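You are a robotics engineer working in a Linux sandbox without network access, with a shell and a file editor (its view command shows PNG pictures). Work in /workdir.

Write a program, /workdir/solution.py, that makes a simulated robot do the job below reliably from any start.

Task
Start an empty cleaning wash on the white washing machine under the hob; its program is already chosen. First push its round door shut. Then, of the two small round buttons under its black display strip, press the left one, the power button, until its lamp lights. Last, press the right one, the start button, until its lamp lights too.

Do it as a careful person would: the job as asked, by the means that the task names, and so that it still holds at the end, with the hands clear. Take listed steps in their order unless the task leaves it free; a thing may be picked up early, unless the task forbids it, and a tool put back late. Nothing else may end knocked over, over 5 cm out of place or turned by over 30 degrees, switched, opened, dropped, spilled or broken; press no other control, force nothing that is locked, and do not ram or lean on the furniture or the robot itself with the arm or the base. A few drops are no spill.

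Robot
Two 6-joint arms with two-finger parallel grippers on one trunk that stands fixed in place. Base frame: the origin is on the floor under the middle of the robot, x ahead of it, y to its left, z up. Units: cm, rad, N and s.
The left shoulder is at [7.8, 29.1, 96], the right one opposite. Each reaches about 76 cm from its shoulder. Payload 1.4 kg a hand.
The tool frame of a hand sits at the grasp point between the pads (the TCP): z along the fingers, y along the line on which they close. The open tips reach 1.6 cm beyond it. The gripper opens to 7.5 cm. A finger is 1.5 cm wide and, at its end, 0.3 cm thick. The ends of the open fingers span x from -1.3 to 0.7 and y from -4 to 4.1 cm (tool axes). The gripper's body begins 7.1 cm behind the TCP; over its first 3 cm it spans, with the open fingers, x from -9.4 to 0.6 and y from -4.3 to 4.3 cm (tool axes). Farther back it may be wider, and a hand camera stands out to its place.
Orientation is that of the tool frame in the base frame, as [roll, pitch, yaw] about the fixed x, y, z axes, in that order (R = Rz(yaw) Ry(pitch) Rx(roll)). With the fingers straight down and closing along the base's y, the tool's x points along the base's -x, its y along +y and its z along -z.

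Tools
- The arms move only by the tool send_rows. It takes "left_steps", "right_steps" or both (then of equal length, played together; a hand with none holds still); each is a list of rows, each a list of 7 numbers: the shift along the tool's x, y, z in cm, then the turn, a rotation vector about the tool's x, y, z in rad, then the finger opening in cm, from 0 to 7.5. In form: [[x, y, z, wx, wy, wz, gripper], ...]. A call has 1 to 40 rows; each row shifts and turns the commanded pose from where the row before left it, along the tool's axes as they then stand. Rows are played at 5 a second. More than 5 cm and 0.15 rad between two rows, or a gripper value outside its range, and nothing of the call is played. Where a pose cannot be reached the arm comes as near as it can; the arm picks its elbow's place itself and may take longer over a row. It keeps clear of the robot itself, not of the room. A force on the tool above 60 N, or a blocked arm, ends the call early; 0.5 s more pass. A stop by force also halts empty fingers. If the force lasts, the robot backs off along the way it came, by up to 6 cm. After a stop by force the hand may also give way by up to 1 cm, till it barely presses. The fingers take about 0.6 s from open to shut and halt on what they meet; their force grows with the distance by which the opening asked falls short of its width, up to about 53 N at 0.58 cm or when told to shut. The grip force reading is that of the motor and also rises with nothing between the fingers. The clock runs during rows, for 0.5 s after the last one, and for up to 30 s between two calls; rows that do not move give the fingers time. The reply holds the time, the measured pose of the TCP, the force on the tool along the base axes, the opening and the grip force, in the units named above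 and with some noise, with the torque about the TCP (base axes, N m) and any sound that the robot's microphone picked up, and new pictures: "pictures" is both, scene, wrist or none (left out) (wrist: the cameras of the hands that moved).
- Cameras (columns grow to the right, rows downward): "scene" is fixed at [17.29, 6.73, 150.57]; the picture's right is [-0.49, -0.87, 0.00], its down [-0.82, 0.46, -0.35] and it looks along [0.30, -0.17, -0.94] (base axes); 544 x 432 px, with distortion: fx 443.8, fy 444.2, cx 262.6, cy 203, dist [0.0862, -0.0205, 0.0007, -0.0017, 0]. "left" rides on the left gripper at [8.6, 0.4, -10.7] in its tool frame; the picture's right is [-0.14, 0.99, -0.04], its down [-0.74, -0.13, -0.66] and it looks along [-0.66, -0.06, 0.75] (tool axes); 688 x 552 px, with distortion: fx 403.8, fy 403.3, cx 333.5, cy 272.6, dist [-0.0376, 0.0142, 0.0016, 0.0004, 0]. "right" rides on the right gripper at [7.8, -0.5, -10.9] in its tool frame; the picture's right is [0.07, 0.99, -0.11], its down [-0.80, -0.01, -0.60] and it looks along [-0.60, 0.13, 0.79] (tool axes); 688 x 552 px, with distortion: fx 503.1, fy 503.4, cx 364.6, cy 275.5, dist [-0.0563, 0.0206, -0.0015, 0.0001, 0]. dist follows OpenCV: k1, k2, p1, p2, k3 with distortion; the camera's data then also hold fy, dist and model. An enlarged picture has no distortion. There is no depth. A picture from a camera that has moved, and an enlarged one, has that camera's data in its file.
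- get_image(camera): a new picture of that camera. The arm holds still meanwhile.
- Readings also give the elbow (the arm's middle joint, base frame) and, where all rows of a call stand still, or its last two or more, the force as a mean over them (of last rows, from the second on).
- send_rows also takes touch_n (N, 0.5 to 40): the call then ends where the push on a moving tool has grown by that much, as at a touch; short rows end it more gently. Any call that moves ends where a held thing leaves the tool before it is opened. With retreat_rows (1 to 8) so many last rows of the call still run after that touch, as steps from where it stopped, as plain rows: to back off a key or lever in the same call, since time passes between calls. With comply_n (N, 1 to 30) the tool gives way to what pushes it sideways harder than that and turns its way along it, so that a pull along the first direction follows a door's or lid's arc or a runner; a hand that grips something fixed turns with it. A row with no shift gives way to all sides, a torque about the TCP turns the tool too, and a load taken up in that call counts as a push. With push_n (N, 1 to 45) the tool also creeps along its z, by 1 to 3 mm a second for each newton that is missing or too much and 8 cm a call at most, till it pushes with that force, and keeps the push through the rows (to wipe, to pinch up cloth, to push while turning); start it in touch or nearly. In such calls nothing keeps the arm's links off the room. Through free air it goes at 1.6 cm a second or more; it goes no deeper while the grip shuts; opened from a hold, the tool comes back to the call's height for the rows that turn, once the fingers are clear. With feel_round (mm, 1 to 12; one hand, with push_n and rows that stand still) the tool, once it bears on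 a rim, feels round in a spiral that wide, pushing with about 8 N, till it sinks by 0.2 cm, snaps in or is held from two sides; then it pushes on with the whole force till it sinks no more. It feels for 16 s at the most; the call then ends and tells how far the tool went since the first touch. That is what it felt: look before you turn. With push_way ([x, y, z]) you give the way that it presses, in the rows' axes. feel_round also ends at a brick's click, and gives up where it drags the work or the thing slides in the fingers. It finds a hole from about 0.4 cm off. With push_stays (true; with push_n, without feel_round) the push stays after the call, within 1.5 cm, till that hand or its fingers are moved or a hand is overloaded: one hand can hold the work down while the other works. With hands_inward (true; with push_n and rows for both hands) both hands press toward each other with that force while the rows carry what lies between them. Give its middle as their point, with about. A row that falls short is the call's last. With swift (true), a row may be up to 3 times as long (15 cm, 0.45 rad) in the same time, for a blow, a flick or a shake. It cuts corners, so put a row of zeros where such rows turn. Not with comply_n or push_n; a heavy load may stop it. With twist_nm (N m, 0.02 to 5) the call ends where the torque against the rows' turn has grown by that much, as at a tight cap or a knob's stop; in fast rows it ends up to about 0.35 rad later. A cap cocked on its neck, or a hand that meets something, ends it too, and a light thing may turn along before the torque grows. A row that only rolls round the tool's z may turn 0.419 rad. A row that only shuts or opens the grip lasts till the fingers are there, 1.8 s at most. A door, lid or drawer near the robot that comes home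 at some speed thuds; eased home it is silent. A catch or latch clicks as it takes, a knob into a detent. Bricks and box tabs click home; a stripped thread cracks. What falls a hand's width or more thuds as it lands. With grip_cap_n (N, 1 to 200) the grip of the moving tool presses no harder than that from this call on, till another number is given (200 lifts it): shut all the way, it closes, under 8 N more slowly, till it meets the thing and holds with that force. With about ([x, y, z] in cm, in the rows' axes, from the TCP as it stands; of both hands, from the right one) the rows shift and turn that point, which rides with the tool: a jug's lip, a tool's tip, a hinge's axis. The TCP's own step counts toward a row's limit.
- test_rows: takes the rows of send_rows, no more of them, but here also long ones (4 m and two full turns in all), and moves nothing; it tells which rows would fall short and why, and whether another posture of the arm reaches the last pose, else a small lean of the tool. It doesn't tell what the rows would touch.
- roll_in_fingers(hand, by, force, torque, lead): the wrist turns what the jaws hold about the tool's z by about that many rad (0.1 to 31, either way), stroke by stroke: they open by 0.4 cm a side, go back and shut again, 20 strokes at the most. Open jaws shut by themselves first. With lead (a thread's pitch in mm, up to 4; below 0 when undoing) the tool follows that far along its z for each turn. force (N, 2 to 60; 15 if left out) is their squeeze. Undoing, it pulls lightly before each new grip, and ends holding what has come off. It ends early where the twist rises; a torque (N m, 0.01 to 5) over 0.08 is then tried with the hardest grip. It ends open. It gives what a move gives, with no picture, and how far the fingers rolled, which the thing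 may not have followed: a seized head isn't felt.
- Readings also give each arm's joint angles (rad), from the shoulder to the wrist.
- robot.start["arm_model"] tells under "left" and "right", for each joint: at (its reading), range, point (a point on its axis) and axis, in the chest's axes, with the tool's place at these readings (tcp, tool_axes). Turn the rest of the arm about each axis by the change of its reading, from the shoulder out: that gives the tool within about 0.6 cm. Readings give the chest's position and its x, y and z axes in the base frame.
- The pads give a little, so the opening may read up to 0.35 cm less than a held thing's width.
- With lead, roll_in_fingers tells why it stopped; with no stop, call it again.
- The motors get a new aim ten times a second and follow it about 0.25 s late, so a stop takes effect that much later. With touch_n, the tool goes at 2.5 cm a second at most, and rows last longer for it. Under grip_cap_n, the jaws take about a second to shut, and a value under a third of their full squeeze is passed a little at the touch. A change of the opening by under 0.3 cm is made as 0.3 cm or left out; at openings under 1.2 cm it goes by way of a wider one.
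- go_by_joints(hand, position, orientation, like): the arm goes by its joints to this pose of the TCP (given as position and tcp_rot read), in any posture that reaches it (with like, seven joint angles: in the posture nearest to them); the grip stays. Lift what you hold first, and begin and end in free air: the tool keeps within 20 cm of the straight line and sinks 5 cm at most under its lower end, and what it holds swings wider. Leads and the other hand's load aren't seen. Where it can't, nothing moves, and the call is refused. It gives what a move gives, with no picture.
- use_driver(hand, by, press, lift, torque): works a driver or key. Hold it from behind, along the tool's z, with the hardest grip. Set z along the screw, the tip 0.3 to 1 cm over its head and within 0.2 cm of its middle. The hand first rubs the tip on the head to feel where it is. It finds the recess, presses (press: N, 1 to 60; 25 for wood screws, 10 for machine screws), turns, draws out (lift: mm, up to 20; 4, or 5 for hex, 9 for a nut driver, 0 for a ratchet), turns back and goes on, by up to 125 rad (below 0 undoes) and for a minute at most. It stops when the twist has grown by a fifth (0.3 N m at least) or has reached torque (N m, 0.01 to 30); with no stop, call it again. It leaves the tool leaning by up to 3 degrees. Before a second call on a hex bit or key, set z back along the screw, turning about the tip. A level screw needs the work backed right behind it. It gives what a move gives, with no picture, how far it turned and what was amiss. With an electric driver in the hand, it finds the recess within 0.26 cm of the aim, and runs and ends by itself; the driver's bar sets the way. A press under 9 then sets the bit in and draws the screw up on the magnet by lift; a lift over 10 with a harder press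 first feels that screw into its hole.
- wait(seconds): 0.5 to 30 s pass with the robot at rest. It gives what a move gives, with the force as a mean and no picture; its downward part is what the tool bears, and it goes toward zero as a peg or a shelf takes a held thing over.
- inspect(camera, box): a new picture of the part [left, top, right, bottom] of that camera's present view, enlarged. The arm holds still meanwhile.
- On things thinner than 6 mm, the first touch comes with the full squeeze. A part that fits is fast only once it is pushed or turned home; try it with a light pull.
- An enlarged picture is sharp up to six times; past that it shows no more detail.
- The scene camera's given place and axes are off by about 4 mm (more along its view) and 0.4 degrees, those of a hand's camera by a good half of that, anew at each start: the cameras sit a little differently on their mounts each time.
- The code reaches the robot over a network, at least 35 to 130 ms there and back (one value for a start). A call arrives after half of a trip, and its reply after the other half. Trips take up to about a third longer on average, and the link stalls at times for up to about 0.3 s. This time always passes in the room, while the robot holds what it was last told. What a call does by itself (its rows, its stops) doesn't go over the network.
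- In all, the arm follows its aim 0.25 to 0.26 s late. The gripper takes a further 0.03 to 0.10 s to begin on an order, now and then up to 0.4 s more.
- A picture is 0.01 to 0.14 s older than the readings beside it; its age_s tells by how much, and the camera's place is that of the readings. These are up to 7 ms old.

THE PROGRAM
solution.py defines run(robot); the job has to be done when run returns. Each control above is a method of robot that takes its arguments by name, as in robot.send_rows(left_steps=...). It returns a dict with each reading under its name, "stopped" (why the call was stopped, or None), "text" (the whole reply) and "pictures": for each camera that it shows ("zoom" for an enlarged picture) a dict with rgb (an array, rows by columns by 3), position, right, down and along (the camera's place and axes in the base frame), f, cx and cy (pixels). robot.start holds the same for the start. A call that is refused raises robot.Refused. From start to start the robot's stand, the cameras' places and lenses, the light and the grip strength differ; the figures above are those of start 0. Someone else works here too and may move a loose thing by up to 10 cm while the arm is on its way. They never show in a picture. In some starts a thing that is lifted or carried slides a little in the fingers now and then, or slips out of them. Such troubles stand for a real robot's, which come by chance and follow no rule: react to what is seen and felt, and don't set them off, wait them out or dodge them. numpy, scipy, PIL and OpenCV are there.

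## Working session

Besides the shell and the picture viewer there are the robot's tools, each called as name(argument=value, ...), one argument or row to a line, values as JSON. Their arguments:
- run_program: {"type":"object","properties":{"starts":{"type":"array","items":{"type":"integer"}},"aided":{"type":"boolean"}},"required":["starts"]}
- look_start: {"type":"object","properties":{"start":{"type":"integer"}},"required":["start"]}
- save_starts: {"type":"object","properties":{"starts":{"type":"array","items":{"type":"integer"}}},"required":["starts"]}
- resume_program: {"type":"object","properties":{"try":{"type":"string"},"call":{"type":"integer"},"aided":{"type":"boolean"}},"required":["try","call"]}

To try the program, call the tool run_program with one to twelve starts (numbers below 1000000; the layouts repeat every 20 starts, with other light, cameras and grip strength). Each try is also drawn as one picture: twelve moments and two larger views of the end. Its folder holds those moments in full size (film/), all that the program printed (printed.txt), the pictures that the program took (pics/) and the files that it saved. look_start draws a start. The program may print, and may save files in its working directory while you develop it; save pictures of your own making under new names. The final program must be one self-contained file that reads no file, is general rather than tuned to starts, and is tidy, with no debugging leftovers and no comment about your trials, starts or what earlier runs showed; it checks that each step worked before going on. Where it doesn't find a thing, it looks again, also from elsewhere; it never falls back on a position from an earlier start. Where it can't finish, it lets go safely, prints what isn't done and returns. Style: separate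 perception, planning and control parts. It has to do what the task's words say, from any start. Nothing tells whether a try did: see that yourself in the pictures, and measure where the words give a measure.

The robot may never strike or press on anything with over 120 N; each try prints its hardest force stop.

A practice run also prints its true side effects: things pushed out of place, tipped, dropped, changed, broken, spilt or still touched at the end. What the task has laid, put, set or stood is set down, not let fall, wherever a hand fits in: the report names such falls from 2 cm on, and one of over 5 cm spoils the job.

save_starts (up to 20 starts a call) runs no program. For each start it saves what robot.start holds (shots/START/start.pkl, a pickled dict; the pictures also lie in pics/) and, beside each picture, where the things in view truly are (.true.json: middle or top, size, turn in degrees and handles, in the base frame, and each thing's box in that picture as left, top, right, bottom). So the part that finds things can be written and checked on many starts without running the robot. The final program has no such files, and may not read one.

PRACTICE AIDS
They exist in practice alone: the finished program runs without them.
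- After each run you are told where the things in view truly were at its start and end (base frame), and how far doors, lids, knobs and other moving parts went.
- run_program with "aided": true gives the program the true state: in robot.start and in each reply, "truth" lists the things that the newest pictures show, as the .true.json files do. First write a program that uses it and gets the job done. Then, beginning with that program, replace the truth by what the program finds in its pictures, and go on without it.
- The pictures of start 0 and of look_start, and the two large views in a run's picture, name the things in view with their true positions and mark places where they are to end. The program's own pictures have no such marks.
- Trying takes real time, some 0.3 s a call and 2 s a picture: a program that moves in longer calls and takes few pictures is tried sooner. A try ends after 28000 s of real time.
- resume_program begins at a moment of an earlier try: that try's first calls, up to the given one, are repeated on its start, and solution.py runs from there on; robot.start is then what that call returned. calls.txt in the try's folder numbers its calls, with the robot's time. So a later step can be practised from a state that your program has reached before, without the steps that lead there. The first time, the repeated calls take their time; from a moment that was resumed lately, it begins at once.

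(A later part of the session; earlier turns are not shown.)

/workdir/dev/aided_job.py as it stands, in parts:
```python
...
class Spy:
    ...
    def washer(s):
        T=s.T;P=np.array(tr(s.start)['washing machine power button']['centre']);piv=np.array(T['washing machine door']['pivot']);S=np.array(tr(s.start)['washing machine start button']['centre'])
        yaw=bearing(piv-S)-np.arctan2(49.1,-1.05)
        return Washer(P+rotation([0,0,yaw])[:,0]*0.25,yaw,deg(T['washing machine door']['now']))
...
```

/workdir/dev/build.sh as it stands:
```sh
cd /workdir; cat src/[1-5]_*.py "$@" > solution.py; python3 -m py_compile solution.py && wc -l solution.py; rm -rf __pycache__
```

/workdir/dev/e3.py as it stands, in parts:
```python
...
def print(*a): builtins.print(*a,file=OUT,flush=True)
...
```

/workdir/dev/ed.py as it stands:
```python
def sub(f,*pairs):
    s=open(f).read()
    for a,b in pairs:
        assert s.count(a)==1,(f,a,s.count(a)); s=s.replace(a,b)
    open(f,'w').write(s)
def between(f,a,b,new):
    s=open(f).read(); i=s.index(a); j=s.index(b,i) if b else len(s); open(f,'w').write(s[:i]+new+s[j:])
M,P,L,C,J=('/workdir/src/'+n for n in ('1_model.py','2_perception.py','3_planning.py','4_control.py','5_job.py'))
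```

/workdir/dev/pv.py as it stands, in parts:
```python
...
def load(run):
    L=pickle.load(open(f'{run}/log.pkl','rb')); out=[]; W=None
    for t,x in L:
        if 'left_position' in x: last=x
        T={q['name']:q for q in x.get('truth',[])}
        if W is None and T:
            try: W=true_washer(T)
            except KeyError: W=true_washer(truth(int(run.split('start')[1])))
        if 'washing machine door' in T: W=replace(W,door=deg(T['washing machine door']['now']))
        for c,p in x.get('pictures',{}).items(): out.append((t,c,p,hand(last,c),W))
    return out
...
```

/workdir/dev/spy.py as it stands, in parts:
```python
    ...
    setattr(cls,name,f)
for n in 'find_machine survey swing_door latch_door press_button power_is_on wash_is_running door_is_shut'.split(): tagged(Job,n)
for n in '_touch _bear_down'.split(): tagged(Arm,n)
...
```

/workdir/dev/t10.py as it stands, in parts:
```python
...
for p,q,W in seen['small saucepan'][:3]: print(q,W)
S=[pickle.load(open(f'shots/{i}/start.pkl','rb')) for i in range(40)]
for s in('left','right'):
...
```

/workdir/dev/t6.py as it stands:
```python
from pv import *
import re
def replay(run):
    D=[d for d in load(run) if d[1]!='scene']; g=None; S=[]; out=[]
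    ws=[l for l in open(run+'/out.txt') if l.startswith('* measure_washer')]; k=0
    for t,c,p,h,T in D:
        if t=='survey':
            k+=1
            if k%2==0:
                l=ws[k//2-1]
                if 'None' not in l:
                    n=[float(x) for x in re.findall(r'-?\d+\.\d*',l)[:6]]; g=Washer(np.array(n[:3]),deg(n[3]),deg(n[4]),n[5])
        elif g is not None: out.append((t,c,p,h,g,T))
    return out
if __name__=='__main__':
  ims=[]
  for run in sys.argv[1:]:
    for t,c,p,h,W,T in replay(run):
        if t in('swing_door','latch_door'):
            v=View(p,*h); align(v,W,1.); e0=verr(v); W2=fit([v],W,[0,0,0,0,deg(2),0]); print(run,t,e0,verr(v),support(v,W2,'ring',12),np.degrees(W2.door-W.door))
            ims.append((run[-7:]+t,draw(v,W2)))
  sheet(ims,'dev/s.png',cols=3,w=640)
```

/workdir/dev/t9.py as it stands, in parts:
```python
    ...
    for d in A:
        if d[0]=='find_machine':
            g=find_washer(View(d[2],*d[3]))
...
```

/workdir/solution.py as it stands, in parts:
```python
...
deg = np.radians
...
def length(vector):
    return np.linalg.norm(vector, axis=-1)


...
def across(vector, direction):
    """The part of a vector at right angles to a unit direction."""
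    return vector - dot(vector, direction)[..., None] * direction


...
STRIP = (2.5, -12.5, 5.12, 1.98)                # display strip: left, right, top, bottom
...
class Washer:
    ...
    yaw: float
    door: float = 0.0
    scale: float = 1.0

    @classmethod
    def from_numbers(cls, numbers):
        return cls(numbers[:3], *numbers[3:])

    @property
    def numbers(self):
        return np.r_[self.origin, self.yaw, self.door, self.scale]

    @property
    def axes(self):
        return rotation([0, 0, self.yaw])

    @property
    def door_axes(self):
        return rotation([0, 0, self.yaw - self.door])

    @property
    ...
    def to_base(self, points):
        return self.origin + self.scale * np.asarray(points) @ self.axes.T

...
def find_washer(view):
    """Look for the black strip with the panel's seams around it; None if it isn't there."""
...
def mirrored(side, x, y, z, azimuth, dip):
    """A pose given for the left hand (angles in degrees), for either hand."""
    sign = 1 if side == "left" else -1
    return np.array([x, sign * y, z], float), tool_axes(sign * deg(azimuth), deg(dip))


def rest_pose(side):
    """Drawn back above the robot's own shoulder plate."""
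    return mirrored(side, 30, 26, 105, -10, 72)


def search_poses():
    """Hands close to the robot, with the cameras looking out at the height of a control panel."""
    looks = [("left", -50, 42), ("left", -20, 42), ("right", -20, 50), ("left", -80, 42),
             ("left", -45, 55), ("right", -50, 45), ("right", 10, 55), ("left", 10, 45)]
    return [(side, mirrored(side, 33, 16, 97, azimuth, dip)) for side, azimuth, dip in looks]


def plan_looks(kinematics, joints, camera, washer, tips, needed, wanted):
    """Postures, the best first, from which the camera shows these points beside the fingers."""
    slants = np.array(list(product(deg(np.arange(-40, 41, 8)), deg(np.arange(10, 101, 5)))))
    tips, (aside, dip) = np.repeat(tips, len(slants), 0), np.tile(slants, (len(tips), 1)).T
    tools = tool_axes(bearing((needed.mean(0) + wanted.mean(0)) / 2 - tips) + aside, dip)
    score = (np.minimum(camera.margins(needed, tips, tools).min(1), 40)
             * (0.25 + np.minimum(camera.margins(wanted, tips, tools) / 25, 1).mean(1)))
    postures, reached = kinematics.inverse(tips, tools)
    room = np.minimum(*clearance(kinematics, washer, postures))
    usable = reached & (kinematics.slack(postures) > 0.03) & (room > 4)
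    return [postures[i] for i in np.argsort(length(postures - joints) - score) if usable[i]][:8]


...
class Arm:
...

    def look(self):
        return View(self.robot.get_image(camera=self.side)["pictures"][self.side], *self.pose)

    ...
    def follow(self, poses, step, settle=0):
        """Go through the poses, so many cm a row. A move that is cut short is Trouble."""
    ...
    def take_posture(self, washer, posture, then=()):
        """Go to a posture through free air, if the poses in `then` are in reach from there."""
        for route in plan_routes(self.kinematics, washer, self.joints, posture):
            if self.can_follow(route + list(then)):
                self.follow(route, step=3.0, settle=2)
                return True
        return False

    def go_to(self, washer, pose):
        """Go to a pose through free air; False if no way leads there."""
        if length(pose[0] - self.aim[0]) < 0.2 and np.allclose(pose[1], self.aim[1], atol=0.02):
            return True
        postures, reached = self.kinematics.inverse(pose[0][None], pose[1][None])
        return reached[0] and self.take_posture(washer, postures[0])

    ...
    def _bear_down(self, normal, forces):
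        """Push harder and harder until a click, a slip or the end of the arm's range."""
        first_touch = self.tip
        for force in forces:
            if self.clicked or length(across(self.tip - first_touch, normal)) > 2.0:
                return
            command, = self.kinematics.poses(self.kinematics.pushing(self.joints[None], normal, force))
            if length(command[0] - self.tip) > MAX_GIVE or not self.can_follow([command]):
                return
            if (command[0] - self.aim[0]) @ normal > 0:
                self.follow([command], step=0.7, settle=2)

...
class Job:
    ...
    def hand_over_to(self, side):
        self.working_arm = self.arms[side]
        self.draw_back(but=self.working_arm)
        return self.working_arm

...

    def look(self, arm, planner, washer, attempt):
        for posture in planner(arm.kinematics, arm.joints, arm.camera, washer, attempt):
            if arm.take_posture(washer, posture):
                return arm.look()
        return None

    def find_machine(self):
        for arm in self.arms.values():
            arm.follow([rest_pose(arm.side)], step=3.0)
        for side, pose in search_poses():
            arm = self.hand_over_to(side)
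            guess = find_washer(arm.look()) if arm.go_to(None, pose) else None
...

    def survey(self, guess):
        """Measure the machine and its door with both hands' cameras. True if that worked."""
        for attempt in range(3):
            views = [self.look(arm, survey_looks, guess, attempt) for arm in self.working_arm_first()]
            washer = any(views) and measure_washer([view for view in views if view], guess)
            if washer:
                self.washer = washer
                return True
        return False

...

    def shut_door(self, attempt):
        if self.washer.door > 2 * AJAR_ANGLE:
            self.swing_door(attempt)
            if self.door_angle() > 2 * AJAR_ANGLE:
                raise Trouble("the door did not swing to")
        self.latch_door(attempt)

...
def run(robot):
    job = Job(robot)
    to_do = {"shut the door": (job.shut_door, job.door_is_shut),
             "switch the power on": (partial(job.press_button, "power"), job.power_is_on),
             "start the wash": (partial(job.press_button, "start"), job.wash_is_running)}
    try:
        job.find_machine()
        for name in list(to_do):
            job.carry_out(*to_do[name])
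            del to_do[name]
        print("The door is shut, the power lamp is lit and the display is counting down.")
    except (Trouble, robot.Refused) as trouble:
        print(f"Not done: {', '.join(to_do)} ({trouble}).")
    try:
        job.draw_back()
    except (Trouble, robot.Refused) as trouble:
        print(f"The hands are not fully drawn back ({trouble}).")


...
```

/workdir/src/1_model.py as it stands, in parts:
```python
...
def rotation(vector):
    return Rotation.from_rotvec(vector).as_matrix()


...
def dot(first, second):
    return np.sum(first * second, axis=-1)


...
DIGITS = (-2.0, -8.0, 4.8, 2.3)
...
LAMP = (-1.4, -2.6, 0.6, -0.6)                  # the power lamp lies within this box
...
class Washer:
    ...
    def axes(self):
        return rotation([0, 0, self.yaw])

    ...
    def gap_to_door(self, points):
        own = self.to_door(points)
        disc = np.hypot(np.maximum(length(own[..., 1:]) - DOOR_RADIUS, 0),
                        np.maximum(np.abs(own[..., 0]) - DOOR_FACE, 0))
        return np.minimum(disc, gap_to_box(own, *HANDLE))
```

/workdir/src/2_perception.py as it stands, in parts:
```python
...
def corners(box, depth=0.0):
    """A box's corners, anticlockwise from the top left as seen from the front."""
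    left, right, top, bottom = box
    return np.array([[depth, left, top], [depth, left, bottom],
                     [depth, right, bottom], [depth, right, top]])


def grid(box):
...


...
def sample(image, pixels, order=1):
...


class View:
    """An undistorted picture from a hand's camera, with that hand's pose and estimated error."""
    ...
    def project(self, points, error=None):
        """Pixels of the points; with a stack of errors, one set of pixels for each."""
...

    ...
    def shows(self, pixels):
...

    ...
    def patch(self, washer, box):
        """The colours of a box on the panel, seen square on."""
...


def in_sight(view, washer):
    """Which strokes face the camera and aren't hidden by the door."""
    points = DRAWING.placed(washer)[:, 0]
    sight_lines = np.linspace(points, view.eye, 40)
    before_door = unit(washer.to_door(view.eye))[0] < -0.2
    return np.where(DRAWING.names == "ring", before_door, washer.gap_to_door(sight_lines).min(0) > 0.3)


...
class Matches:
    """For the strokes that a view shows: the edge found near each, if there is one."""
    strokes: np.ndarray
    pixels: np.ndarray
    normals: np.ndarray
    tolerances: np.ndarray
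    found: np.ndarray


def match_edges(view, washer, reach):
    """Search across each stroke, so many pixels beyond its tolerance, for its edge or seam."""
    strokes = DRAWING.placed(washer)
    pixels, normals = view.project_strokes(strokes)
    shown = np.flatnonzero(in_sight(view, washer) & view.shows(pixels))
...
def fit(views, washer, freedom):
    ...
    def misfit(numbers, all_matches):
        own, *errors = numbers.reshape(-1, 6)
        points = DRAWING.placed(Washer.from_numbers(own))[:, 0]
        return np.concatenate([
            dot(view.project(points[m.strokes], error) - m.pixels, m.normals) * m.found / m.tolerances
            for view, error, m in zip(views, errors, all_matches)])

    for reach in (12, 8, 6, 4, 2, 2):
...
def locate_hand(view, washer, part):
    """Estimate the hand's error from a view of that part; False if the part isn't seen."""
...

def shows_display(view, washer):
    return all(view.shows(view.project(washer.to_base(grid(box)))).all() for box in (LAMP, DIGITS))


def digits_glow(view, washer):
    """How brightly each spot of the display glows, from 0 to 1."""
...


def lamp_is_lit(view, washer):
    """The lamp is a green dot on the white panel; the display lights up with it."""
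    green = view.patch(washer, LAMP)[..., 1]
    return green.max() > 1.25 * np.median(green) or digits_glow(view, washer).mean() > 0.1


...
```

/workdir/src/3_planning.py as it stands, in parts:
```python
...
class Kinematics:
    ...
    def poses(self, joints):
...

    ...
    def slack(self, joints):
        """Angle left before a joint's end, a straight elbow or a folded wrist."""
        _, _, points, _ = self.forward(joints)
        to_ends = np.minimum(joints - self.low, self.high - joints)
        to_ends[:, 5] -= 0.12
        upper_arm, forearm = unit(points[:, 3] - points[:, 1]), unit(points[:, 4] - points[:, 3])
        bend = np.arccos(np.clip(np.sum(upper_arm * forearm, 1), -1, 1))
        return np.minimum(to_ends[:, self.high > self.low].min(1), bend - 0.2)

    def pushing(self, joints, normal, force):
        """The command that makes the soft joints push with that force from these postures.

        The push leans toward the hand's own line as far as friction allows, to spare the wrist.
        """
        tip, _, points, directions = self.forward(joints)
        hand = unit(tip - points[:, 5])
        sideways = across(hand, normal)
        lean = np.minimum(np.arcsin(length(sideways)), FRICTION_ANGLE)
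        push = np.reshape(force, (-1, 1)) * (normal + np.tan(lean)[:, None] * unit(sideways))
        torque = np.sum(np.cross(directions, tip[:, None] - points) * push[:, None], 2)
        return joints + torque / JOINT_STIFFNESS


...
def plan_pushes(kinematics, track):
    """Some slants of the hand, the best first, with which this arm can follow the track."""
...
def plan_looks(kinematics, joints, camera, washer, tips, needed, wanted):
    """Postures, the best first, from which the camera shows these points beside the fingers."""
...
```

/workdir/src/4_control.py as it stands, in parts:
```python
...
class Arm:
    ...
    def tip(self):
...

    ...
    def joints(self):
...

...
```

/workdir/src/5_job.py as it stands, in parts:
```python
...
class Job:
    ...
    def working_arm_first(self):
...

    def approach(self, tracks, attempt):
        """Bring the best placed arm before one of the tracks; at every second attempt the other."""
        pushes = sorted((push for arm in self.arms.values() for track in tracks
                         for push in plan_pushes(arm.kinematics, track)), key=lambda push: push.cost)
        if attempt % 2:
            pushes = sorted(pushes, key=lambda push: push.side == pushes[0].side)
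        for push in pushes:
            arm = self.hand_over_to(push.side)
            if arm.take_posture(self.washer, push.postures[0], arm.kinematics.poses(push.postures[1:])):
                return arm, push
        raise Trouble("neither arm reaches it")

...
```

```bash
cd /workdir && export PYTHONDONTWRITEBYTECODE=1 && python3 - <<'E'
from sys import path; path.insert(0,'dev')
from ed import *
sub(M,('''    @property
    def strip_middle(self):
        return self.to_base([0, np.mean(STRIP[:2]), np.mean(STRIP[2:])])

''',''))
sub(C,('length(across(self.tip - first_touch, normal)) > 2.0','length(across(self.tip - first_touch, normal)) > 2.5'))
between(L,'def search_poses','def plan_looks','''def search_poses(attempt):
    """Hands close to the robot, with the cameras looking out at the height of a control panel."""
    looks = [[("left", -50, 42), ("left", -20, 42)], [("right", -20, 50), ("left", -80, 42)],
             [("left", -45, 55), ("right", -50, 45)], [("right", 10, 55), ("left", 10, 45)]]
    return [(side, mirrored(side, 33, 16, 97, *slant)) for side, *slant in looks[attempt]]


''')
between(J,'    def look(self','    def survey(','''    def look(self, arm, planner, washer, attempt):
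        """A view from the best of the planner's postures; None if the arm doesn't get there."""
        try:
            for posture in planner(arm.kinematics, arm.joints, arm.camera, washer, attempt):
                if arm.take_posture(washer, posture):
                    return arm.look()
        except Trouble as trouble:
            print(f"Look broken off: {trouble}.")
        return None

''')
sub(J,('''    def shut_door(self, attempt):
''','''    def search(self, attempt):
        for arm in self.arms.values():
            arm.follow([rest_pose(arm.side)], step=3.0)
        for side, pose in search_poses(attempt):
            arm = self.hand_over_to(side)
            guess = find_washer(arm.look()) if arm.go_to(None, pose) else None
            if guess and self.survey(replace(guess, door=deg(25))):
                return

    def machine_is_found(self):
        return self.washer is not None

    def shut_door(self, attempt):
'''),
('''    to_do = {"shut the door"''','''    to_do = {"find the washing machine": (job.search, job.machine_is_found),
             "shut the door"'''))
E
sh dev/build.sh; awk 'length>100{print FILENAME":"FNR": "$0}' src/*.py; python3 - <<'E'
import re,ast
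s=open('/workdir/solution.py').read()
for n in set(re.findall(r'(?:def|class) (\w+)',s)+re.findall(r'^(\w+) =',s,re.M)+re.findall(r'self\.(\w+) =',s)):
    if len(re.findall(r'\b'+n+r'\b',s))<2: print('unused',n)
E
```

```text
1064 solution.py
src/2_perception.py:106:         from_tip = (points.reshape(-1, 3) - self.tip - error[..., None, :3]) @ rotation(error[..., 3:])
src/2_perception.py:127:         return sample(cv2.distanceTransform(self.clear, cv2.DIST_L2, 3), self.project(points, moves))
src/2_perception.py:140:     return np.where(DRAWING.names == "ring", before_door, washer.gap_to_door(sight_lines).min(0) > 0.3)
src/2_perception.py:195:             dot(view.project(points[m.strokes], error) - m.pixels, m.normals) * m.found / m.tolerances
src/2_perception.py:232:     x, y = np.moveaxis(np.int32(np.clip(pixels + 0.5, 0, np.subtract(field.shape[1::-1], 1))), -1, 0)
src/3_planning.py:51:         return turn @ self.tip + shift, turn @ self.tool, np.stack(points, 1), np.stack(directions, 1)
src/3_planning.py:254:     return plan_looks(kinematics, joints, camera, washer, tips, needed, washer.to_base(corners(STRIP)))
src/4_control.py:108:             goal = self.tip + 0.25 * normal + np.clip(0.6 * across(point - self.tip, normal), -0.3, 0.3)
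src/4_control.py:118:             command, = self.kinematics.poses(self.kinematics.pushing(self.joints[None], normal, force))
src/5_job.py:34:                          for push in plan_pushes(arm.kinematics, track)), key=lambda push: push.cost)
src/5_job.py:39:             if arm.take_posture(self.washer, push.postures[0], arm.kinematics.poses(push.postures[1:])):
src/5_job.py:58:             views = [self.look(arm, survey_looks, guess, attempt) for arm in self.working_arm_first()]
src/5_job.py:73:             if view and locate_hand(view, self.washer, "strip") and shows_display(view, self.washer):
src/5_job.py:159:         """A second press undoes the first, so a step is only repeated if it is seen to have failed."""
unused run
```

```bash
cd /workdir && export PYTHONDONTWRITEBYTECODE=1 && python3 - <<'E'
from sys import path; path.insert(0,'dev')
from ed import *
sub(P,('''        from_tip = (points.reshape(-1, 3) - self.tip - error[..., None, :3]) @ rotation(error[..., 3:])
        rays = (from_tip + self.tip - self.position) @ self.axes @ self.lens.T
''','''        from_tip = points.reshape(-1, 3) - self.tip - error[..., None, :3]
        from_eye = from_tip @ rotation(error[..., 3:]) + self.tip - self.position
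        rays = from_eye @ self.axes @ self.lens.T
'''),
('''        return sample(cv2.distanceTransform(self.clear, cv2.DIST_L2, 3), self.project(points, moves))
''','''        from_border = cv2.distanceTransform(self.clear, cv2.DIST_L2, 3)
        return sample(from_border, self.project(points, moves))
'''),
('''    sight_lines = np.linspace(points, view.eye, 40)
''','''    past_door = washer.gap_to_door(np.linspace(points, view.eye, 40)).min(0) > 0.3
'''),('washer.gap_to_door(sight_lines).min(0) > 0.3)','past_door)'),
('''        return np.concatenate([
            dot(view.project(points[m.strokes], error) - m.pixels, m.normals) * m.found / m.tolerances
            for view, error, m in zip(views, errors, all_matches)])
''','''        return np.concatenate([each.misfit(view.project(points[each.strokes], error))
                               for view, error, each in zip(views, errors, all_matches)])
'''),
('''    found: np.ndarray

''','''    found: np.ndarray

    def misfit(self, drawn):
        """How many tolerances each stroke, drawn at these pixels, lies beside its edge."""
        return dot(drawn - self.pixels, self.normals) * self.found / self.tolerances

'''),
('''    x, y = np.moveaxis(np.int32(np.clip(pixels + 0.5, 0, np.subtract(field.shape[1::-1], 1))), -1, 0)
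    around = field[y, x]
''','''    height, width, _ = field.shape
    nearest = np.int32(np.clip(pixels + 0.5, 0, [width - 1, height - 1]))
    around = field[nearest[..., 1], nearest[..., 0]]
'''))
sub(L,('''        return turn @ self.tip + shift, turn @ self.tool, np.stack(points, 1), np.stack(directions, 1)
''','''        tip, tool = turn @ self.tip + shift, turn @ self.tool
        return tip, tool, np.stack(points, 1), np.stack(directions, 1)
'''),
('''    return plan_looks(kinematics, joints, camera, washer, tips, needed, washer.to_base(corners(STRIP)))
''','''    wanted = washer.to_base(corners(STRIP))
    return plan_looks(kinematics, joints, camera, washer, tips, needed, wanted)
'''),('np.sum(upper_arm * forearm, 1)','dot(upper_arm, forearm)'),
('np.sum(np.cross(directions, tip[:, None] - points) * push[:, None], 2)','dot(np.cross(directions, tip[:, None] - points), push[:, None])'))
sub(C,('''            goal = self.tip + 0.25 * normal + np.clip(0.6 * across(point - self.tip, normal), -0.3, 0.3)
''','''            correction = np.clip(0.6 * across(point - self.tip, normal), -0.3, 0.3)
            goal = self.tip + 0.25 * normal + correction
'''),
('''            command, = self.kinematics.poses(self.kinematics.pushing(self.joints[None], normal, force))
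''','''            postures = self.kinematics.pushing(self.joints[None], normal, force)
            command = self.kinematics.poses(postures)[0]
'''))
sub(J,('''        pushes = sorted((push for arm in self.arms.values() for track in tracks
                         for push in plan_pushes(arm.kinematics, track)), key=lambda push: push.cost)
''','''        pushes = [push for arm in self.arms.values() for track in tracks
                  for push in plan_pushes(arm.kinematics, track)]
        pushes.sort(key=lambda push: push.cost)
'''),
('''            if arm.take_posture(self.washer, push.postures[0], arm.kinematics.poses(push.postures[1:])):
''','''            poses = arm.kinematics.poses(push.postures[1:])
            if arm.take_posture(self.washer, push.postures[0], then=poses):
'''),
('''            views = [self.look(arm, survey_looks, guess, attempt) for arm in self.working_arm_first()]
''','''            arms = self.working_arm_first()
            views = [self.look(arm, survey_looks, guess, attempt) for arm in arms]
'''),
('''            if view and locate_hand(view, self.washer, "strip") and shows_display(view, self.washer):
''','''            if view and shows_display(view, self.washer):
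'''),
('"""A second press undoes the first, so a step is only repeated if it is seen to have failed."""','"""A second press undoes the first, so only a step that is seen to fail is repeated."""'))
sub(P,('''def shows_display(view, washer):
    return all(view.shows(view.project(washer.to_base(grid(box)))).all() for box in (LAMP, DIGITS))
''','''def shows_display(view, washer):
    """Whether the view can be fitted to the panel and shows all of the lamp and the digits."""
    return locate_hand(view, washer, "strip") and all(
        view.shows(view.project(washer.to_base(grid(box)))).all() for box in (LAMP, DIGITS))
'''))
sub('dev/spy.py',("'find_machine survey","'search survey"))
sub('dev/t9.py',("d[0]=='find_machine'","d[0] in('find_machine','search')"))
E
cat > dev/t11.py <<'E'
from t6 import *
res={0:[],1:[]}
for run in sys.argv[1:]:
    on=0
    for t,c,p,h,W,T in replay(run):
        if t=='power_is_on': on=1
        if 'door' in t: continue
        v=View(p,*h); locate_hand(v,W,'strip'); vis=[v.shows(v.project(W.to_base(grid(b)))).mean() for b in (LAMP,DIGITS)]
        g=v.patch(W,LAMP)[...,1]; d=digits_glow(v,W)
        res[on].append([g.max()/np.median(g) if vis[0]==1 else np.nan,np.median(g) if vis[0]==1 else np.nan,*([d.mean(),v.patch(W,DIGITS)[...,0].max()] if vis[1]>.8 else [np.nan]*2)])
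for k,r in res.items(): r=np.array(r); print(k,np.isfinite(r).sum(0),np.nanmin(r,0),np.nanmax(r,0))
E
(python3 dev/t11.py runs/016* runs/013_start{2,5} > /tmp/a.txt & python3 dev/t11.py runs/01[45]* > /tmp/b.txt; wait); cat /tmp/a.txt /tmp/b.txt
```

```text
0 [16 16 14 14] [  1.01 126.01   0.    18.4 ] [  1.03 169.48   0.    37.23]
1 [55 55 55 55] [  1.3  124.38   0.36 216.81] [  1.72 180.24   0.52 254.87]
0 [21 21 16 16] [  1.01 123.98   0.    15.22] [  1.03 167.47   0.    41.74]
1 [67 67 65 65] [  1.4  101.5    0.28 179.95] [  1.9  178.93   0.53 254.81]
```

```bash
cd /workdir && export PYTHONDONTWRITEBYTECODE=1 && python3 - <<'E'
from sys import path; path.insert(0,'dev')
from ed import *
import pickle
sub(P,('1.25 * np.median(green)','1.15 * np.median(green)'))
modes={38:'deaf',22:'other',37:'other',20:'other',34:'miss',18:'blind',2:'late',23:'deaf other'}
d={tuple(pickle.load(open(f'shots/{i}/start.pkl','rb'))['left_position']):m for i,m in modes.items()}
open('dev/fault.py','w').write('''
MODES=%r
_run2=run
class Faulty:
    def __init__(s,r,m): s.r=r; s.m=m; s.start=r.start; s.Refused=r.Refused; s.n=0
    def __getattr__(s,n):
        def f(**kw):
            r=getattr(s.r,n)(**kw)
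            if 'deaf' in s.m: r.pop('heard',None)
            if n=='get_image':
                s.n+=1
                if 'blind' in s.m or ('late' in s.m and s.n<=3):
                    for p in r['pictures'].values(): p['rgb']=np.uint8(np.random.randint(90,110,p['rgb'].shape))
            return r
        return f
def run(robot):
    m=MODES[min(MODES,key=lambda k:length(np.subtract(k,robot.start['left_position'])))]; print('MODE',m)
    if 'other' in m:
        a=Job.shut_door; b=Job.press_button
        Job.shut_door=lambda s,k:a(s,k+1); Job.press_button=lambda s,n,k:b(s,n,k+1)
    if 'miss' in m:
        bt=button_tracks; done=set()
        def f(W,n):
            t=bt(W,n)
            if n not in done: t[0].points=t[0].points+W.axes[:,1]*3; done.add(n)
            return t
        globals()['button_tracks']=f
    _run2(Faulty(robot,m))
'''%{tuple(map(float,k)):v for k,v in d.items()})
E
sh dev/build.sh dev/spy.py dev/fault.py
```

```text
1158 solution.py
```

run_program(
  starts=[38,22,37,20,34,18,2,23],
  aided=true,
)

```text
start 38: the program crashed; ended at 0 s after 0 calls; force stops 0; side effects: none; picture: runs/017_start38/film.png
truly, at the start (base frame, cm): washing machine door middle [52.5, -2.0, 44.1], turned to 30.0 degrees (shut 0.0, open 130.0); washing machine power button middle [46.2, -22.3, 75.9], slid to -0.0 (shut 0.0, open 0.2); washing machine start button middle [37.9, -28.8, 75.9], slid to -0.0 (shut 0.0, open 0.2); quilted pot grip middle [47.8, -39.4, 92.8]; seaside fridge magnet middle [26.7, -46.9, 65.9], turned -142.0 degrees; microwave door middle [29.7, -58.0, 105.4], turned to 0.0 degrees (shut 0.0, open 95.0); gas hob front left knob middle [57.1, -36.1, 92.9], turned to 0.0 degrees (shut 0.0, open 160.0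); washing machine program dial middle [57.8, -12.1, 77.5], turned to 90.0 degrees (shut 0.0, open 315.0)
truly, at the end (base frame, cm): washing machine door middle [52.5, -2.0, 44.1], turned to 30.0 degrees (shut 0.0, open 130.0); washing machine power button middle [46.2, -22.3, 75.9], slid to -0.0 (shut 0.0, open 0.2); washing machine start button middle [37.9, -28.8, 75.9], slid to -0.0 (shut 0.0, open 0.2); quilted pot grip middle [47.8, -39.4, 92.8]; seaside fridge magnet middle [26.7, -46.9, 65.9], turned -142.0 degrees; microwave door middle [29.7, -58.0, 105.4], turned to 0.0 degrees (shut 0.0, open 95.0); gas hob front left knob middle [57.1, -36.1, 92.9], turned to 0.0 degrees (shut 0.0, open 160.0); washing machine program dial middle [57.8, -12.1, 77.5], turned to 90.0 degrees (shut 0.0, open 315.0)
truly, parts that move: washing machine door turns from 0 (shut) to 130 (open) degrees: 30 at the start, 30 to 30 on the way, 30 at the end; washing machine power button slides from 0 (shut) to 2 (open) mm: -0 at the start, -0 to -0 on the way, -0 at the end; washing machine start button slides from 0 (shut) to 2 (open) mm: -0 at the start, -0 to -0 on the way, -0 at the end; microwave door turns from 0 (shut) to 95 (open) degrees: 0 at the start, 0 to 0 on the way, 0 at the end; gas hob front left knob turns from 0 (shut) to 160 (open) degrees: 0 at the start, 0 to 0 on the way, 0 at the end; washing machine program dial turns from 0 (shut) to 315 (open) degrees: 90 at the start, 90 to 90 on the way, 90 at the end
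MODE deaf
Traceback (most recent call last):
  File "solution.py", line 1158, in run
    _run2(Faulty(robot,m))
    ~~~~~^^^^^^^^^^^^^^^^^
  File "solution.py", line 1129, in run
    try: _run(Spy(robot))
         ~~~~^^^^^^^^^^^^
  File "solution.py", line 1069, in run
    job.find_machine()
    ^^^^^^^^^^^^^^^^
AttributeError: 'Job' object has no attribute 'find_machine'

start 22: the program crashed; ended at 0 s after 0 calls; force stops 0; side effects: none; picture: runs/017_start22/film.png
truly, at the start (base frame, cm): washing machine door middle [45.7, 20.3, 43.4], turned to 30.0 degrees (shut 0.0, open 130.0); washing machine power button middle [57.8, 2.8, 75.3], slid to -0.0 (shut 0.0, open 0.2); washing machine start button middle [57.8, -7.7, 75.3], slid to -0.0 (shut 0.0, open 0.2); washing machine program dial middle [56.9, 18.3, 76.9], turned to 90.0 degrees (shut 0.0, open 315.0); seaside fridge magnet middle [65.1, -27.7, 65.2], turned -90.0 degrees; washing machine soap drawer middle [66.0, 36.4, 76.2], slid to 0.0 (shut 0.0, open 20.0)
truly, at the end (base frame, cm): washing machine door middle [45.7, 20.3, 43.4], turned to 30.0 degrees (shut 0.0, open 130.0); washing machine power button middle [57.8, 2.8, 75.3], slid to -0.0 (shut 0.0, open 0.2); washing machine start button middle [57.8, -7.7, 75.3], slid to -0.0 (shut 0.0, open 0.2); washing machine program dial middle [56.9, 18.3, 76.9], turned to 90.0 degrees (shut 0.0, open 315.0); seaside fridge magnet middle [65.1, -27.7, 65.2], turned -90.0 degrees; washing machine soap drawer middle [66.0, 36.4, 76.2], slid to 0.0 (shut 0.0, open 20.0)
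truly, parts that move: washing machine door turns from 0 (shut) to 130 (open) degrees: 30 at the start, 30 to 30 on the way, 30 at the end; washing machine power button slides from 0 (shut) to 2 (open) mm: -0 at the start, -0 to -0 on the way, -0 at the end; washing machine start button slides from 0 (shut) to 2 (open) mm: -0 at the start, -0 to -0 on the way, -0 at the end; washing machine program dial turns from 0 (shut) to 315 (open) degrees: 90 at the start, 90 to 90 on the way, 90 at the end; washing machine soap drawer slides from 0 (shut) to 200 (open) mm: 0 at the start, 0 to 0 on the way, 0 at the end
MODE other
Traceback (most recent call last):
  File "solution.py", line 1158, in run
    _run2(Faulty(robot,m))
    ~~~~~^^^^^^^^^^^^^^^^^
  File "solution.py", line 1129, in run
    try: _run(Spy(robot))
         ~~~~^^^^^^^^^^^^
  File "solution.py", line 1069, in run
    job.find_machine()
    ^^^^^^^^^^^^^^^^
AttributeError: 'Job' object has no attribute 'find_machine'

start 37: the program crashed; ended at 0 s after 0 calls; force stops 0; side effects: none; picture: runs/017_start37/film.png
truly, at the start (base frame, cm): washing machine door middle [58.5, 10.0, 43.4], turned to 30.0 degrees (shut 0.0, open 130.0); washing machine power button middle [55.5, -11.0, 75.3], slid to -0.0 (shut 0.0, open 0.2); washing machine start button middle [48.3, -18.8, 75.3], slid to -0.0 (shut 0.0, open 0.2); quilted pot grip middle [59.7, -27.7, 92.2]; washing machine program dial middle [65.4, 0.9, 76.9], turned to 90.0 degrees (shut 0.0, open 315.0); microwave door middle [44.8, -48.9, 104.8], turned to 0.0 degrees (shut 0.0, open 95.0); seaside fridge magnet middle [40.1, -38.4, 65.2], turned -133.0 degrees
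truly, at the end (base frame, cm): washing machine door middle [58.5, 10.0, 43.4], turned to 30.0 degrees (shut 0.0, open 130.0); washing machine power button middle [55.5, -11.0, 75.3], slid to -0.0 (shut 0.0, open 0.2); washing machine start button middle [48.3, -18.8, 75.3], slid to -0.0 (shut 0.0, open 0.2); quilted pot grip middle [59.7, -27.7, 92.2]; washing machine program dial middle [65.4, 0.9, 76.9], turned to 90.0 degrees (shut 0.0, open 315.0); microwave door middle [44.8, -48.9, 104.8], turned to 0.0 degrees (shut 0.0, open 95.0); seaside fridge magnet middle [40.1, -38.4, 65.2], turned -133.0 degrees
truly, parts that move: washing machine door turns from 0 (shut) to 130 (open) degrees: 30 at the start, 30 to 30 on the way, 30 at the end; washing machine power button slides from 0 (shut) to 2 (open) mm: -0 at the start, -0 to -0 on the way, -0 at the end; washing machine start button slides from 0 (shut) to 2 (open) mm: -0 at the start, -0 to -0 on the way, -0 at the end; washing machine program dial turns from 0 (shut) to 315 (open) degrees: 90 at the start, 90 to 90 on the way, 90 at the end; microwave door turns from 0 (shut) to 95 (open) degrees: 0 at the start, 0 to 0 on the way, 0 at the end
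MODE other
Traceback (most recent call last):
  File "solution.py", line 1158, in run
    _run2(Faulty(robot,m))
    ~~~~~^^^^^^^^^^^^^^^^^
  File "solution.py", line 1129, in run
    try: _run(Spy(robot))
         ~~~~^^^^^^^^^^^^
  File "solution.py", line 1069, in run
    job.find_machine()
    ^^^^^^^^^^^^^^^^
AttributeError: 'Job' object has no attribute 'find_machine'

start 20: the program crashed; ended at 0 s after 0 calls; force stops 0; side effects: none; picture: runs/017_start20/film.png
truly, at the start (base frame, cm): washing machine door middle [65.6, 9.4, 43.9], turned to 30.0 degrees (shut 0.0, open 130.0); washing machine power button middle [63.6, -11.7, 75.7], slid to -0.0 (shut 0.0, open 0.2); washing machine start button middle [56.9, -19.8, 75.7], slid to -0.0 (shut 0.0, open 0.2); quilted pot grip middle [68.7, -28.2, 92.6]; seaside fridge magnet middle [49.6, -39.8, 65.6], turned -130.0 degrees; microwave door middle [54.8, -50.0, 105.2], turned to 0.0 degrees (shut 0.0, open 95.0); gas hob front left knob middle [77.1, -23.1, 92.7], turned to 0.0 degrees (shut 0.0, open 160.0); washing machine program dial middle [73.0, 0.7, 77.3], turned to 90.0 degrees (shut 0.0, open 315.0); owl fridge magnet middle [32.6, -59.5, 67.6], turned -130.0 degrees
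truly, at the end (base frame, cm): washing machine door middle [65.6, 9.4, 43.9], turned to 30.0 degrees (shut 0.0, open 130.0); washing machine power button middle [63.6, -11.7, 75.7], slid to -0.0 (shut 0.0, open 0.2); washing machine start button middle [56.9, -19.8, 75.7], slid to -0.0 (shut 0.0, open 0.2); quilted pot grip middle [68.7, -28.2, 92.6]; seaside fridge magnet middle [49.6, -39.8, 65.6], turned -130.0 degrees; microwave door middle [54.8, -50.0, 105.2], turned to 0.0 degrees (shut 0.0, open 95.0); gas hob front left knob middle [77.1, -23.1, 92.7], turned to 0.0 degrees (shut 0.0, open 160.0); washing machine program dial middle [73.0, 0.7, 77.3], turned to 90.0 degrees (shut 0.0, open 315.0); owl fridge magnet middle [32.6, -59.5, 67.6], turned -130.0 degrees
truly, parts that move: washing machine door turns from 0 (shut) to 130 (open) degrees: 30 at the start, 30 to 30 on the way, 30 at the end; washing machine power button slides from 0 (shut) to 2 (open) mm: -0 at the start, -0 to -0 on the way, -0 at the end; washing machine start button slides from 0 (shut) to 2 (open) mm: -0 at the start, -0 to -0 on the way, -0 at the end; microwave door turns from 0 (shut) to 95 (open) degrees: 0 at the start, 0 to 0 on the way, 0 at the end; gas hob front left knob turns from 0 (shut) to 160 (open) degrees: 0 at the start, 0 to 0 on the way, 0 at the end; washing machine program dial turns from 0 (shut) to 315 (open) degrees: 90 at the start, 90 to 90 on the way, 90 at the end
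MODE other
Traceback (most recent call last):
  File "solution.py", line 1158, in run
    _run2(Faulty(robot,m))
    ~~~~~^^^^^^^^^^^^^^^^^
  File "solution.py", line 1129, in run
    try: _run(Spy(robot))
         ~~~~^^^^^^^^^^^^
  File "solution.py", line 1069, in run
    job.find_machine()
    ^^^^^^^^^^^^^^^^
AttributeError: 'Job' object has no attribute 'find_machine'

start 34: the program crashed; ended at 0 s after 0 calls; force stops 0; side effects: none; picture: runs/017_start34/film.png
truly, at the start (base frame, cm): washing machine door middle [54.4, 0.2, 44.7], turned to 30.0 degrees (shut 0.0, open 130.0); washing machine power button middle [48.4, -20.2, 76.6], slid to -0.0 (shut 0.0, open 0.2); washing machine start button middle [40.2, -26.8, 76.6], slid to -0.0 (shut 0.0, open 0.2); quilted pot grip middle [50.2, -37.3, 93.4]; seaside fridge magnet middle [29.3, -45.1, 66.5], turned -141.0 degrees; washing machine program dial middle [59.9, -9.8, 78.2], turned to 90.0 degrees (shut 0.0, open 315.0)
truly, at the end (base frame, cm): washing machine door middle [54.4, 0.2, 44.7], turned to 30.0 degrees (shut 0.0, open 130.0); washing machine power button middle [48.4, -20.2, 76.6], slid to -0.0 (shut 0.0, open 0.2); washing machine start button middle [40.2, -26.8, 76.6], slid to -0.0 (shut 0.0, open 0.2); quilted pot grip middle [50.2, -37.3, 93.4]; seaside fridge magnet middle [29.3, -45.1, 66.5], turned -141.0 degrees; washing machine program dial middle [59.9, -9.8, 78.2], turned to 90.0 degrees (shut 0.0, open 315.0)
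truly, parts that move: washing machine door turns from 0 (shut) to 130 (open) degrees: 30 at the start, 30 to 30 on the way, 30 at the end; washing machine power button slides from 0 (shut) to 2 (open) mm: -0 at the start, -0 to -0 on the way, -0 at the end; washing machine start button slides from 0 (shut) to 2 (open) mm: -0 at the start, -0 to -0 on the way, -0 at the end; washing machine program dial turns from 0 (shut) to 315 (open) degrees: 90 at the start, 90 to 90 on the way, 90 at the end
MODE miss
Traceback (most recent call last):
  File "solution.py", line 1158, in run
    _run2(Faulty(robot,m))
    ~~~~~^^^^^^^^^^^^^^^^^
  File "solution.py", line 1129, in run
    try: _run(Spy(robot))
         ~~~~^^^^^^^^^^^^
  File "solution.py", line 1069, in run
    job.find_machine()
    ^^^^^^^^^^^^^^^^
AttributeError: 'Job' object has no attribute 'find_machine'

start 18: the program crashed; ended at 0 s after 0 calls; force stops 0; side effects: none; picture: runs/017_start18/film.png
truly, at the start (base frame, cm): washing machine door middle [52.5, -2.0, 44.1], turned to 30.0 degrees (shut 0.0, open 130.0); washing machine power button middle [46.2, -22.3, 75.9], slid to -0.0 (shut 0.0, open 0.2); washing machine start button middle [37.9, -28.8, 75.9], slid to -0.0 (shut 0.0, open 0.2); quilted pot grip middle [47.8, -39.4, 92.8]; gas hob front left knob middle [57.1, -36.1, 92.9], turned to 0.0 degrees (shut 0.0, open 160.0); washing machine program dial middle [57.8, -12.1, 77.5], turned to 90.0 degrees (shut 0.0, open 315.0); small saucepan middle [68.7, -25.5, 101.3], turned 148.0 degrees
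truly, at the end (base frame, cm): washing machine door middle [52.5, -2.0, 44.1], turned to 30.0 degrees (shut 0.0, open 130.0); washing machine power button middle [46.2, -22.3, 75.9], slid to -0.0 (shut 0.0, open 0.2); washing machine start button middle [37.9, -28.8, 75.9], slid to -0.0 (shut 0.0, open 0.2); quilted pot grip middle [47.8, -39.4, 92.8]; gas hob front left knob middle [57.1, -36.1, 92.9], turned to 0.0 degrees (shut 0.0, open 160.0); washing machine program dial middle [57.8, -12.1, 77.5], turned to 90.0 degrees (shut 0.0, open 315.0); small saucepan middle [68.7, -25.5, 101.3], turned 148.0 degrees
truly, parts that move: washing machine door turns from 0 (shut) to 130 (open) degrees: 30 at the start, 30 to 30 on the way, 30 at the end; washing machine power button slides from 0 (shut) to 2 (open) mm: -0 at the start, -0 to -0 on the way, -0 at the end; washing machine start button slides from 0 (shut) to 2 (open) mm: -0 at the start, -0 to -0 on the way, -0 at the end; gas hob front left knob turns from 0 (shut) to 160 (open) degrees: 0 at the start, 0 to 0 on the way, 0 at the end; washing machine program dial turns from 0 (shut) to 315 (open) degrees: 90 at the start, 90 to 90 on the way, 90 at the end
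MODE blind
Traceback (most recent call last):
  File "solution.py", line 1158, in run
    _run2(Faulty(robot,m))
    ~~~~~^^^^^^^^^^^^^^^^^
  File "solution.py", line 1129, in run
    try: _run(Spy(robot))
         ~~~~^^^^^^^^^^^^
  File "solution.py", line 1069, in run
    job.find_machine()
    ^^^^^^^^^^^^^^^^
AttributeError: 'Job' object has no attribute 'find_machine'

start 2: the program crashed; ended at 0 s after 0 calls; force stops 0; side effects: none; picture: runs/017_start2/film.png
truly, at the start (base frame, cm): washing machine door middle [45.7, 20.3, 43.4], turned to 30.0 degrees (shut 0.0, open 130.0); washing machine power button middle [57.8, 2.8, 75.3], slid to -0.0 (shut 0.0, open 0.2); washing machine start button middle [57.8, -7.7, 75.3], slid to -0.0 (shut 0.0, open 0.2); washing machine program dial middle [56.9, 18.3, 76.9], turned to 90.0 degrees (shut 0.0, open 315.0); seaside fridge magnet middle [65.1, -27.7, 65.2], turned -90.0 degrees
truly, at the end (base frame, cm): washing machine door middle [45.7, 20.3, 43.4], turned to 30.0 degrees (shut 0.0, open 130.0); washing machine power button middle [57.8, 2.8, 75.3], slid to -0.0 (shut 0.0, open 0.2); washing machine start button middle [57.8, -7.7, 75.3], slid to -0.0 (shut 0.0, open 0.2); washing machine program dial middle [56.9, 18.3, 76.9], turned to 90.0 degrees (shut 0.0, open 315.0); seaside fridge magnet middle [65.1, -27.7, 65.2], turned -90.0 degrees
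truly, parts that move: washing machine door turns from 0 (shut) to 130 (open) degrees: 30 at the start, 30 to 30 on the way, 30 at the end; washing machine power button slides from 0 (shut) to 2 (open) mm: -0 at the start, -0 to -0 on the way, -0 at the end; washing machine start button slides from 0 (shut) to 2 (open) mm: -0 at the start, -0 to -0 on the way, -0 at the end; washing machine program dial turns from 0 (shut) to 315 (open) degrees: 90 at the start, 90 to 90 on the way, 90 at the end
MODE late
Traceback (most recent call last):
  File "solution.py", line 1158, in run
    _run2(Faulty(robot,m))
    ~~~~~^^^^^^^^^^^^^^^^^
  File "solution.py", line 1129, in run
    try: _run(Spy(robot))
         ~~~~^^^^^^^^^^^^
  File "solution.py", line 1069, in run
    job.find_machine()
    ^^^^^^^^^^^^^^^^
AttributeError: 'Job' object has no attribute 'find_machine'

start 23: the program crashed; ended at 0 s after 0 calls; force stops 0; side effects: none; picture: runs/017_start23/film.png
truly, at the start (base frame, cm): washing machine door middle [55.1, 7.8, 44.9], turned to 30.0 degrees (shut 0.0, open 130.0); washing machine power button middle [52.5, -13.3, 76.8], slid to -0.0 (shut 0.0, open 0.2); washing machine start button middle [45.6, -21.2, 76.8], slid to -0.0 (shut 0.0, open 0.2); quilted pot grip middle [57.2, -29.8, 93.7]; gas hob front left knob middle [65.8, -24.9, 93.8], turned to 0.0 degrees (shut 0.0, open 160.0); microwave door middle [42.8, -51.4, 106.3], turned to 0.0 degrees (shut 0.0, open 95.0); seaside fridge magnet middle [37.8, -41.0, 66.7], turned -131.0 degrees; washing machine program dial middle [62.2, -1.1, 78.4], turned to 90.0 degrees (shut 0.0, open 315.0); gas hob back left knob middle [74.8, -32.9, 93.8], turned to 0.0 degrees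 (shut 0.0, open 160.0); small saucepan middle [75.3, -12.4, 102.2], turned 159.0 degrees
truly, at the end (base frame, cm): washing machine door middle [55.1, 7.8, 44.9], turned to 30.0 degrees (shut 0.0, open 130.0); washing machine power button middle [52.5, -13.3, 76.8], slid to -0.0 (shut 0.0, open 0.2); washing machine start button middle [45.6, -21.2, 76.8], slid to -0.0 (shut 0.0, open 0.2); quilted pot grip middle [57.2, -29.8, 93.7]; gas hob front left knob middle [65.8, -24.9, 93.8], turned to 0.0 degrees (shut 0.0, open 160.0); microwave door middle [42.8, -51.4, 106.3], turned to 0.0 degrees (shut 0.0, open 95.0); seaside fridge magnet middle [37.8, -41.0, 66.7], turned -131.0 degrees; washing machine program dial middle [62.2, -1.1, 78.4], turned to 90.0 degrees (shut 0.0, open 315.0); gas hob back left knob middle [74.8, -32.9, 93.8], turned to 0.0 degrees (shut 0.0, open 160.0); small saucepan middle [75.3, -12.4, 102.2], turned 159.0 degrees
truly, parts that move: washing machine door turns from 0 (shut) to 130 (open) degrees: 30 at the start, 30 to 30 on the way, 30 at the end; washing machine power button slides from 0 (shut) to 2 (open) mm: -0 at the start, -0 to -0 on the way, -0 at the end; washing machine start button slides from 0 (shut) to 2 (open) mm: -0 at the start, -0 to -0 on the way, -0 at the end; gas hob front left knob turns from 0 (shut) to 160 (open) degrees: 0 at the start, 0 to 0 on the way, 0 at the end; microwave door turns from 0 (shut) to 95 (open) degrees: 0 at the start, 0 to 0 on the way, 0 at the end; washing machine program dial turns from 0 (shut) to 315 (open) degrees: 90 at the start, 90 to 90 on the way, 90 at the end; gas hob back left knob turns from 0 (shut) to 160 (open) degrees: 0 at the start, 0 to 0 on the way,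 0 at the end
MODE deaf other
Traceback (most recent call last):
  File "solution.py", line 1158, in run
    _run2(Faulty(robot,m))
    ~~~~~^^^^^^^^^^^^^^^^^
  File "solution.py", line 1129, in run
    try: _run(Spy(robot))
         ~~~~^^^^^^^^^^^^
  File "solution.py", line 1069, in run
    job.find_machine()
    ^^^^^^^^^^^^^^^^
AttributeError: 'Job' object has no attribute 'find_machine'
```

```bash
cd /workdir; sh dev/build.sh; for d in runs/017_*; do echo == $d $(head -1 $d/printed.txt); grep -E "pressed|lamp_is|digits_d|False|None|test:" $d/out.txt | cut -c1-150 | uniq -c; done
```

```text
1079 solution.py
== runs/017_start18 MODE blind
== runs/017_start2 MODE late
== runs/017_start20 MODE other
== runs/017_start22 MODE other
== runs/017_start23 MODE deaf other
== runs/017_start34 MODE miss
== runs/017_start37 MODE other
== runs/017_start38 MODE deaf
```

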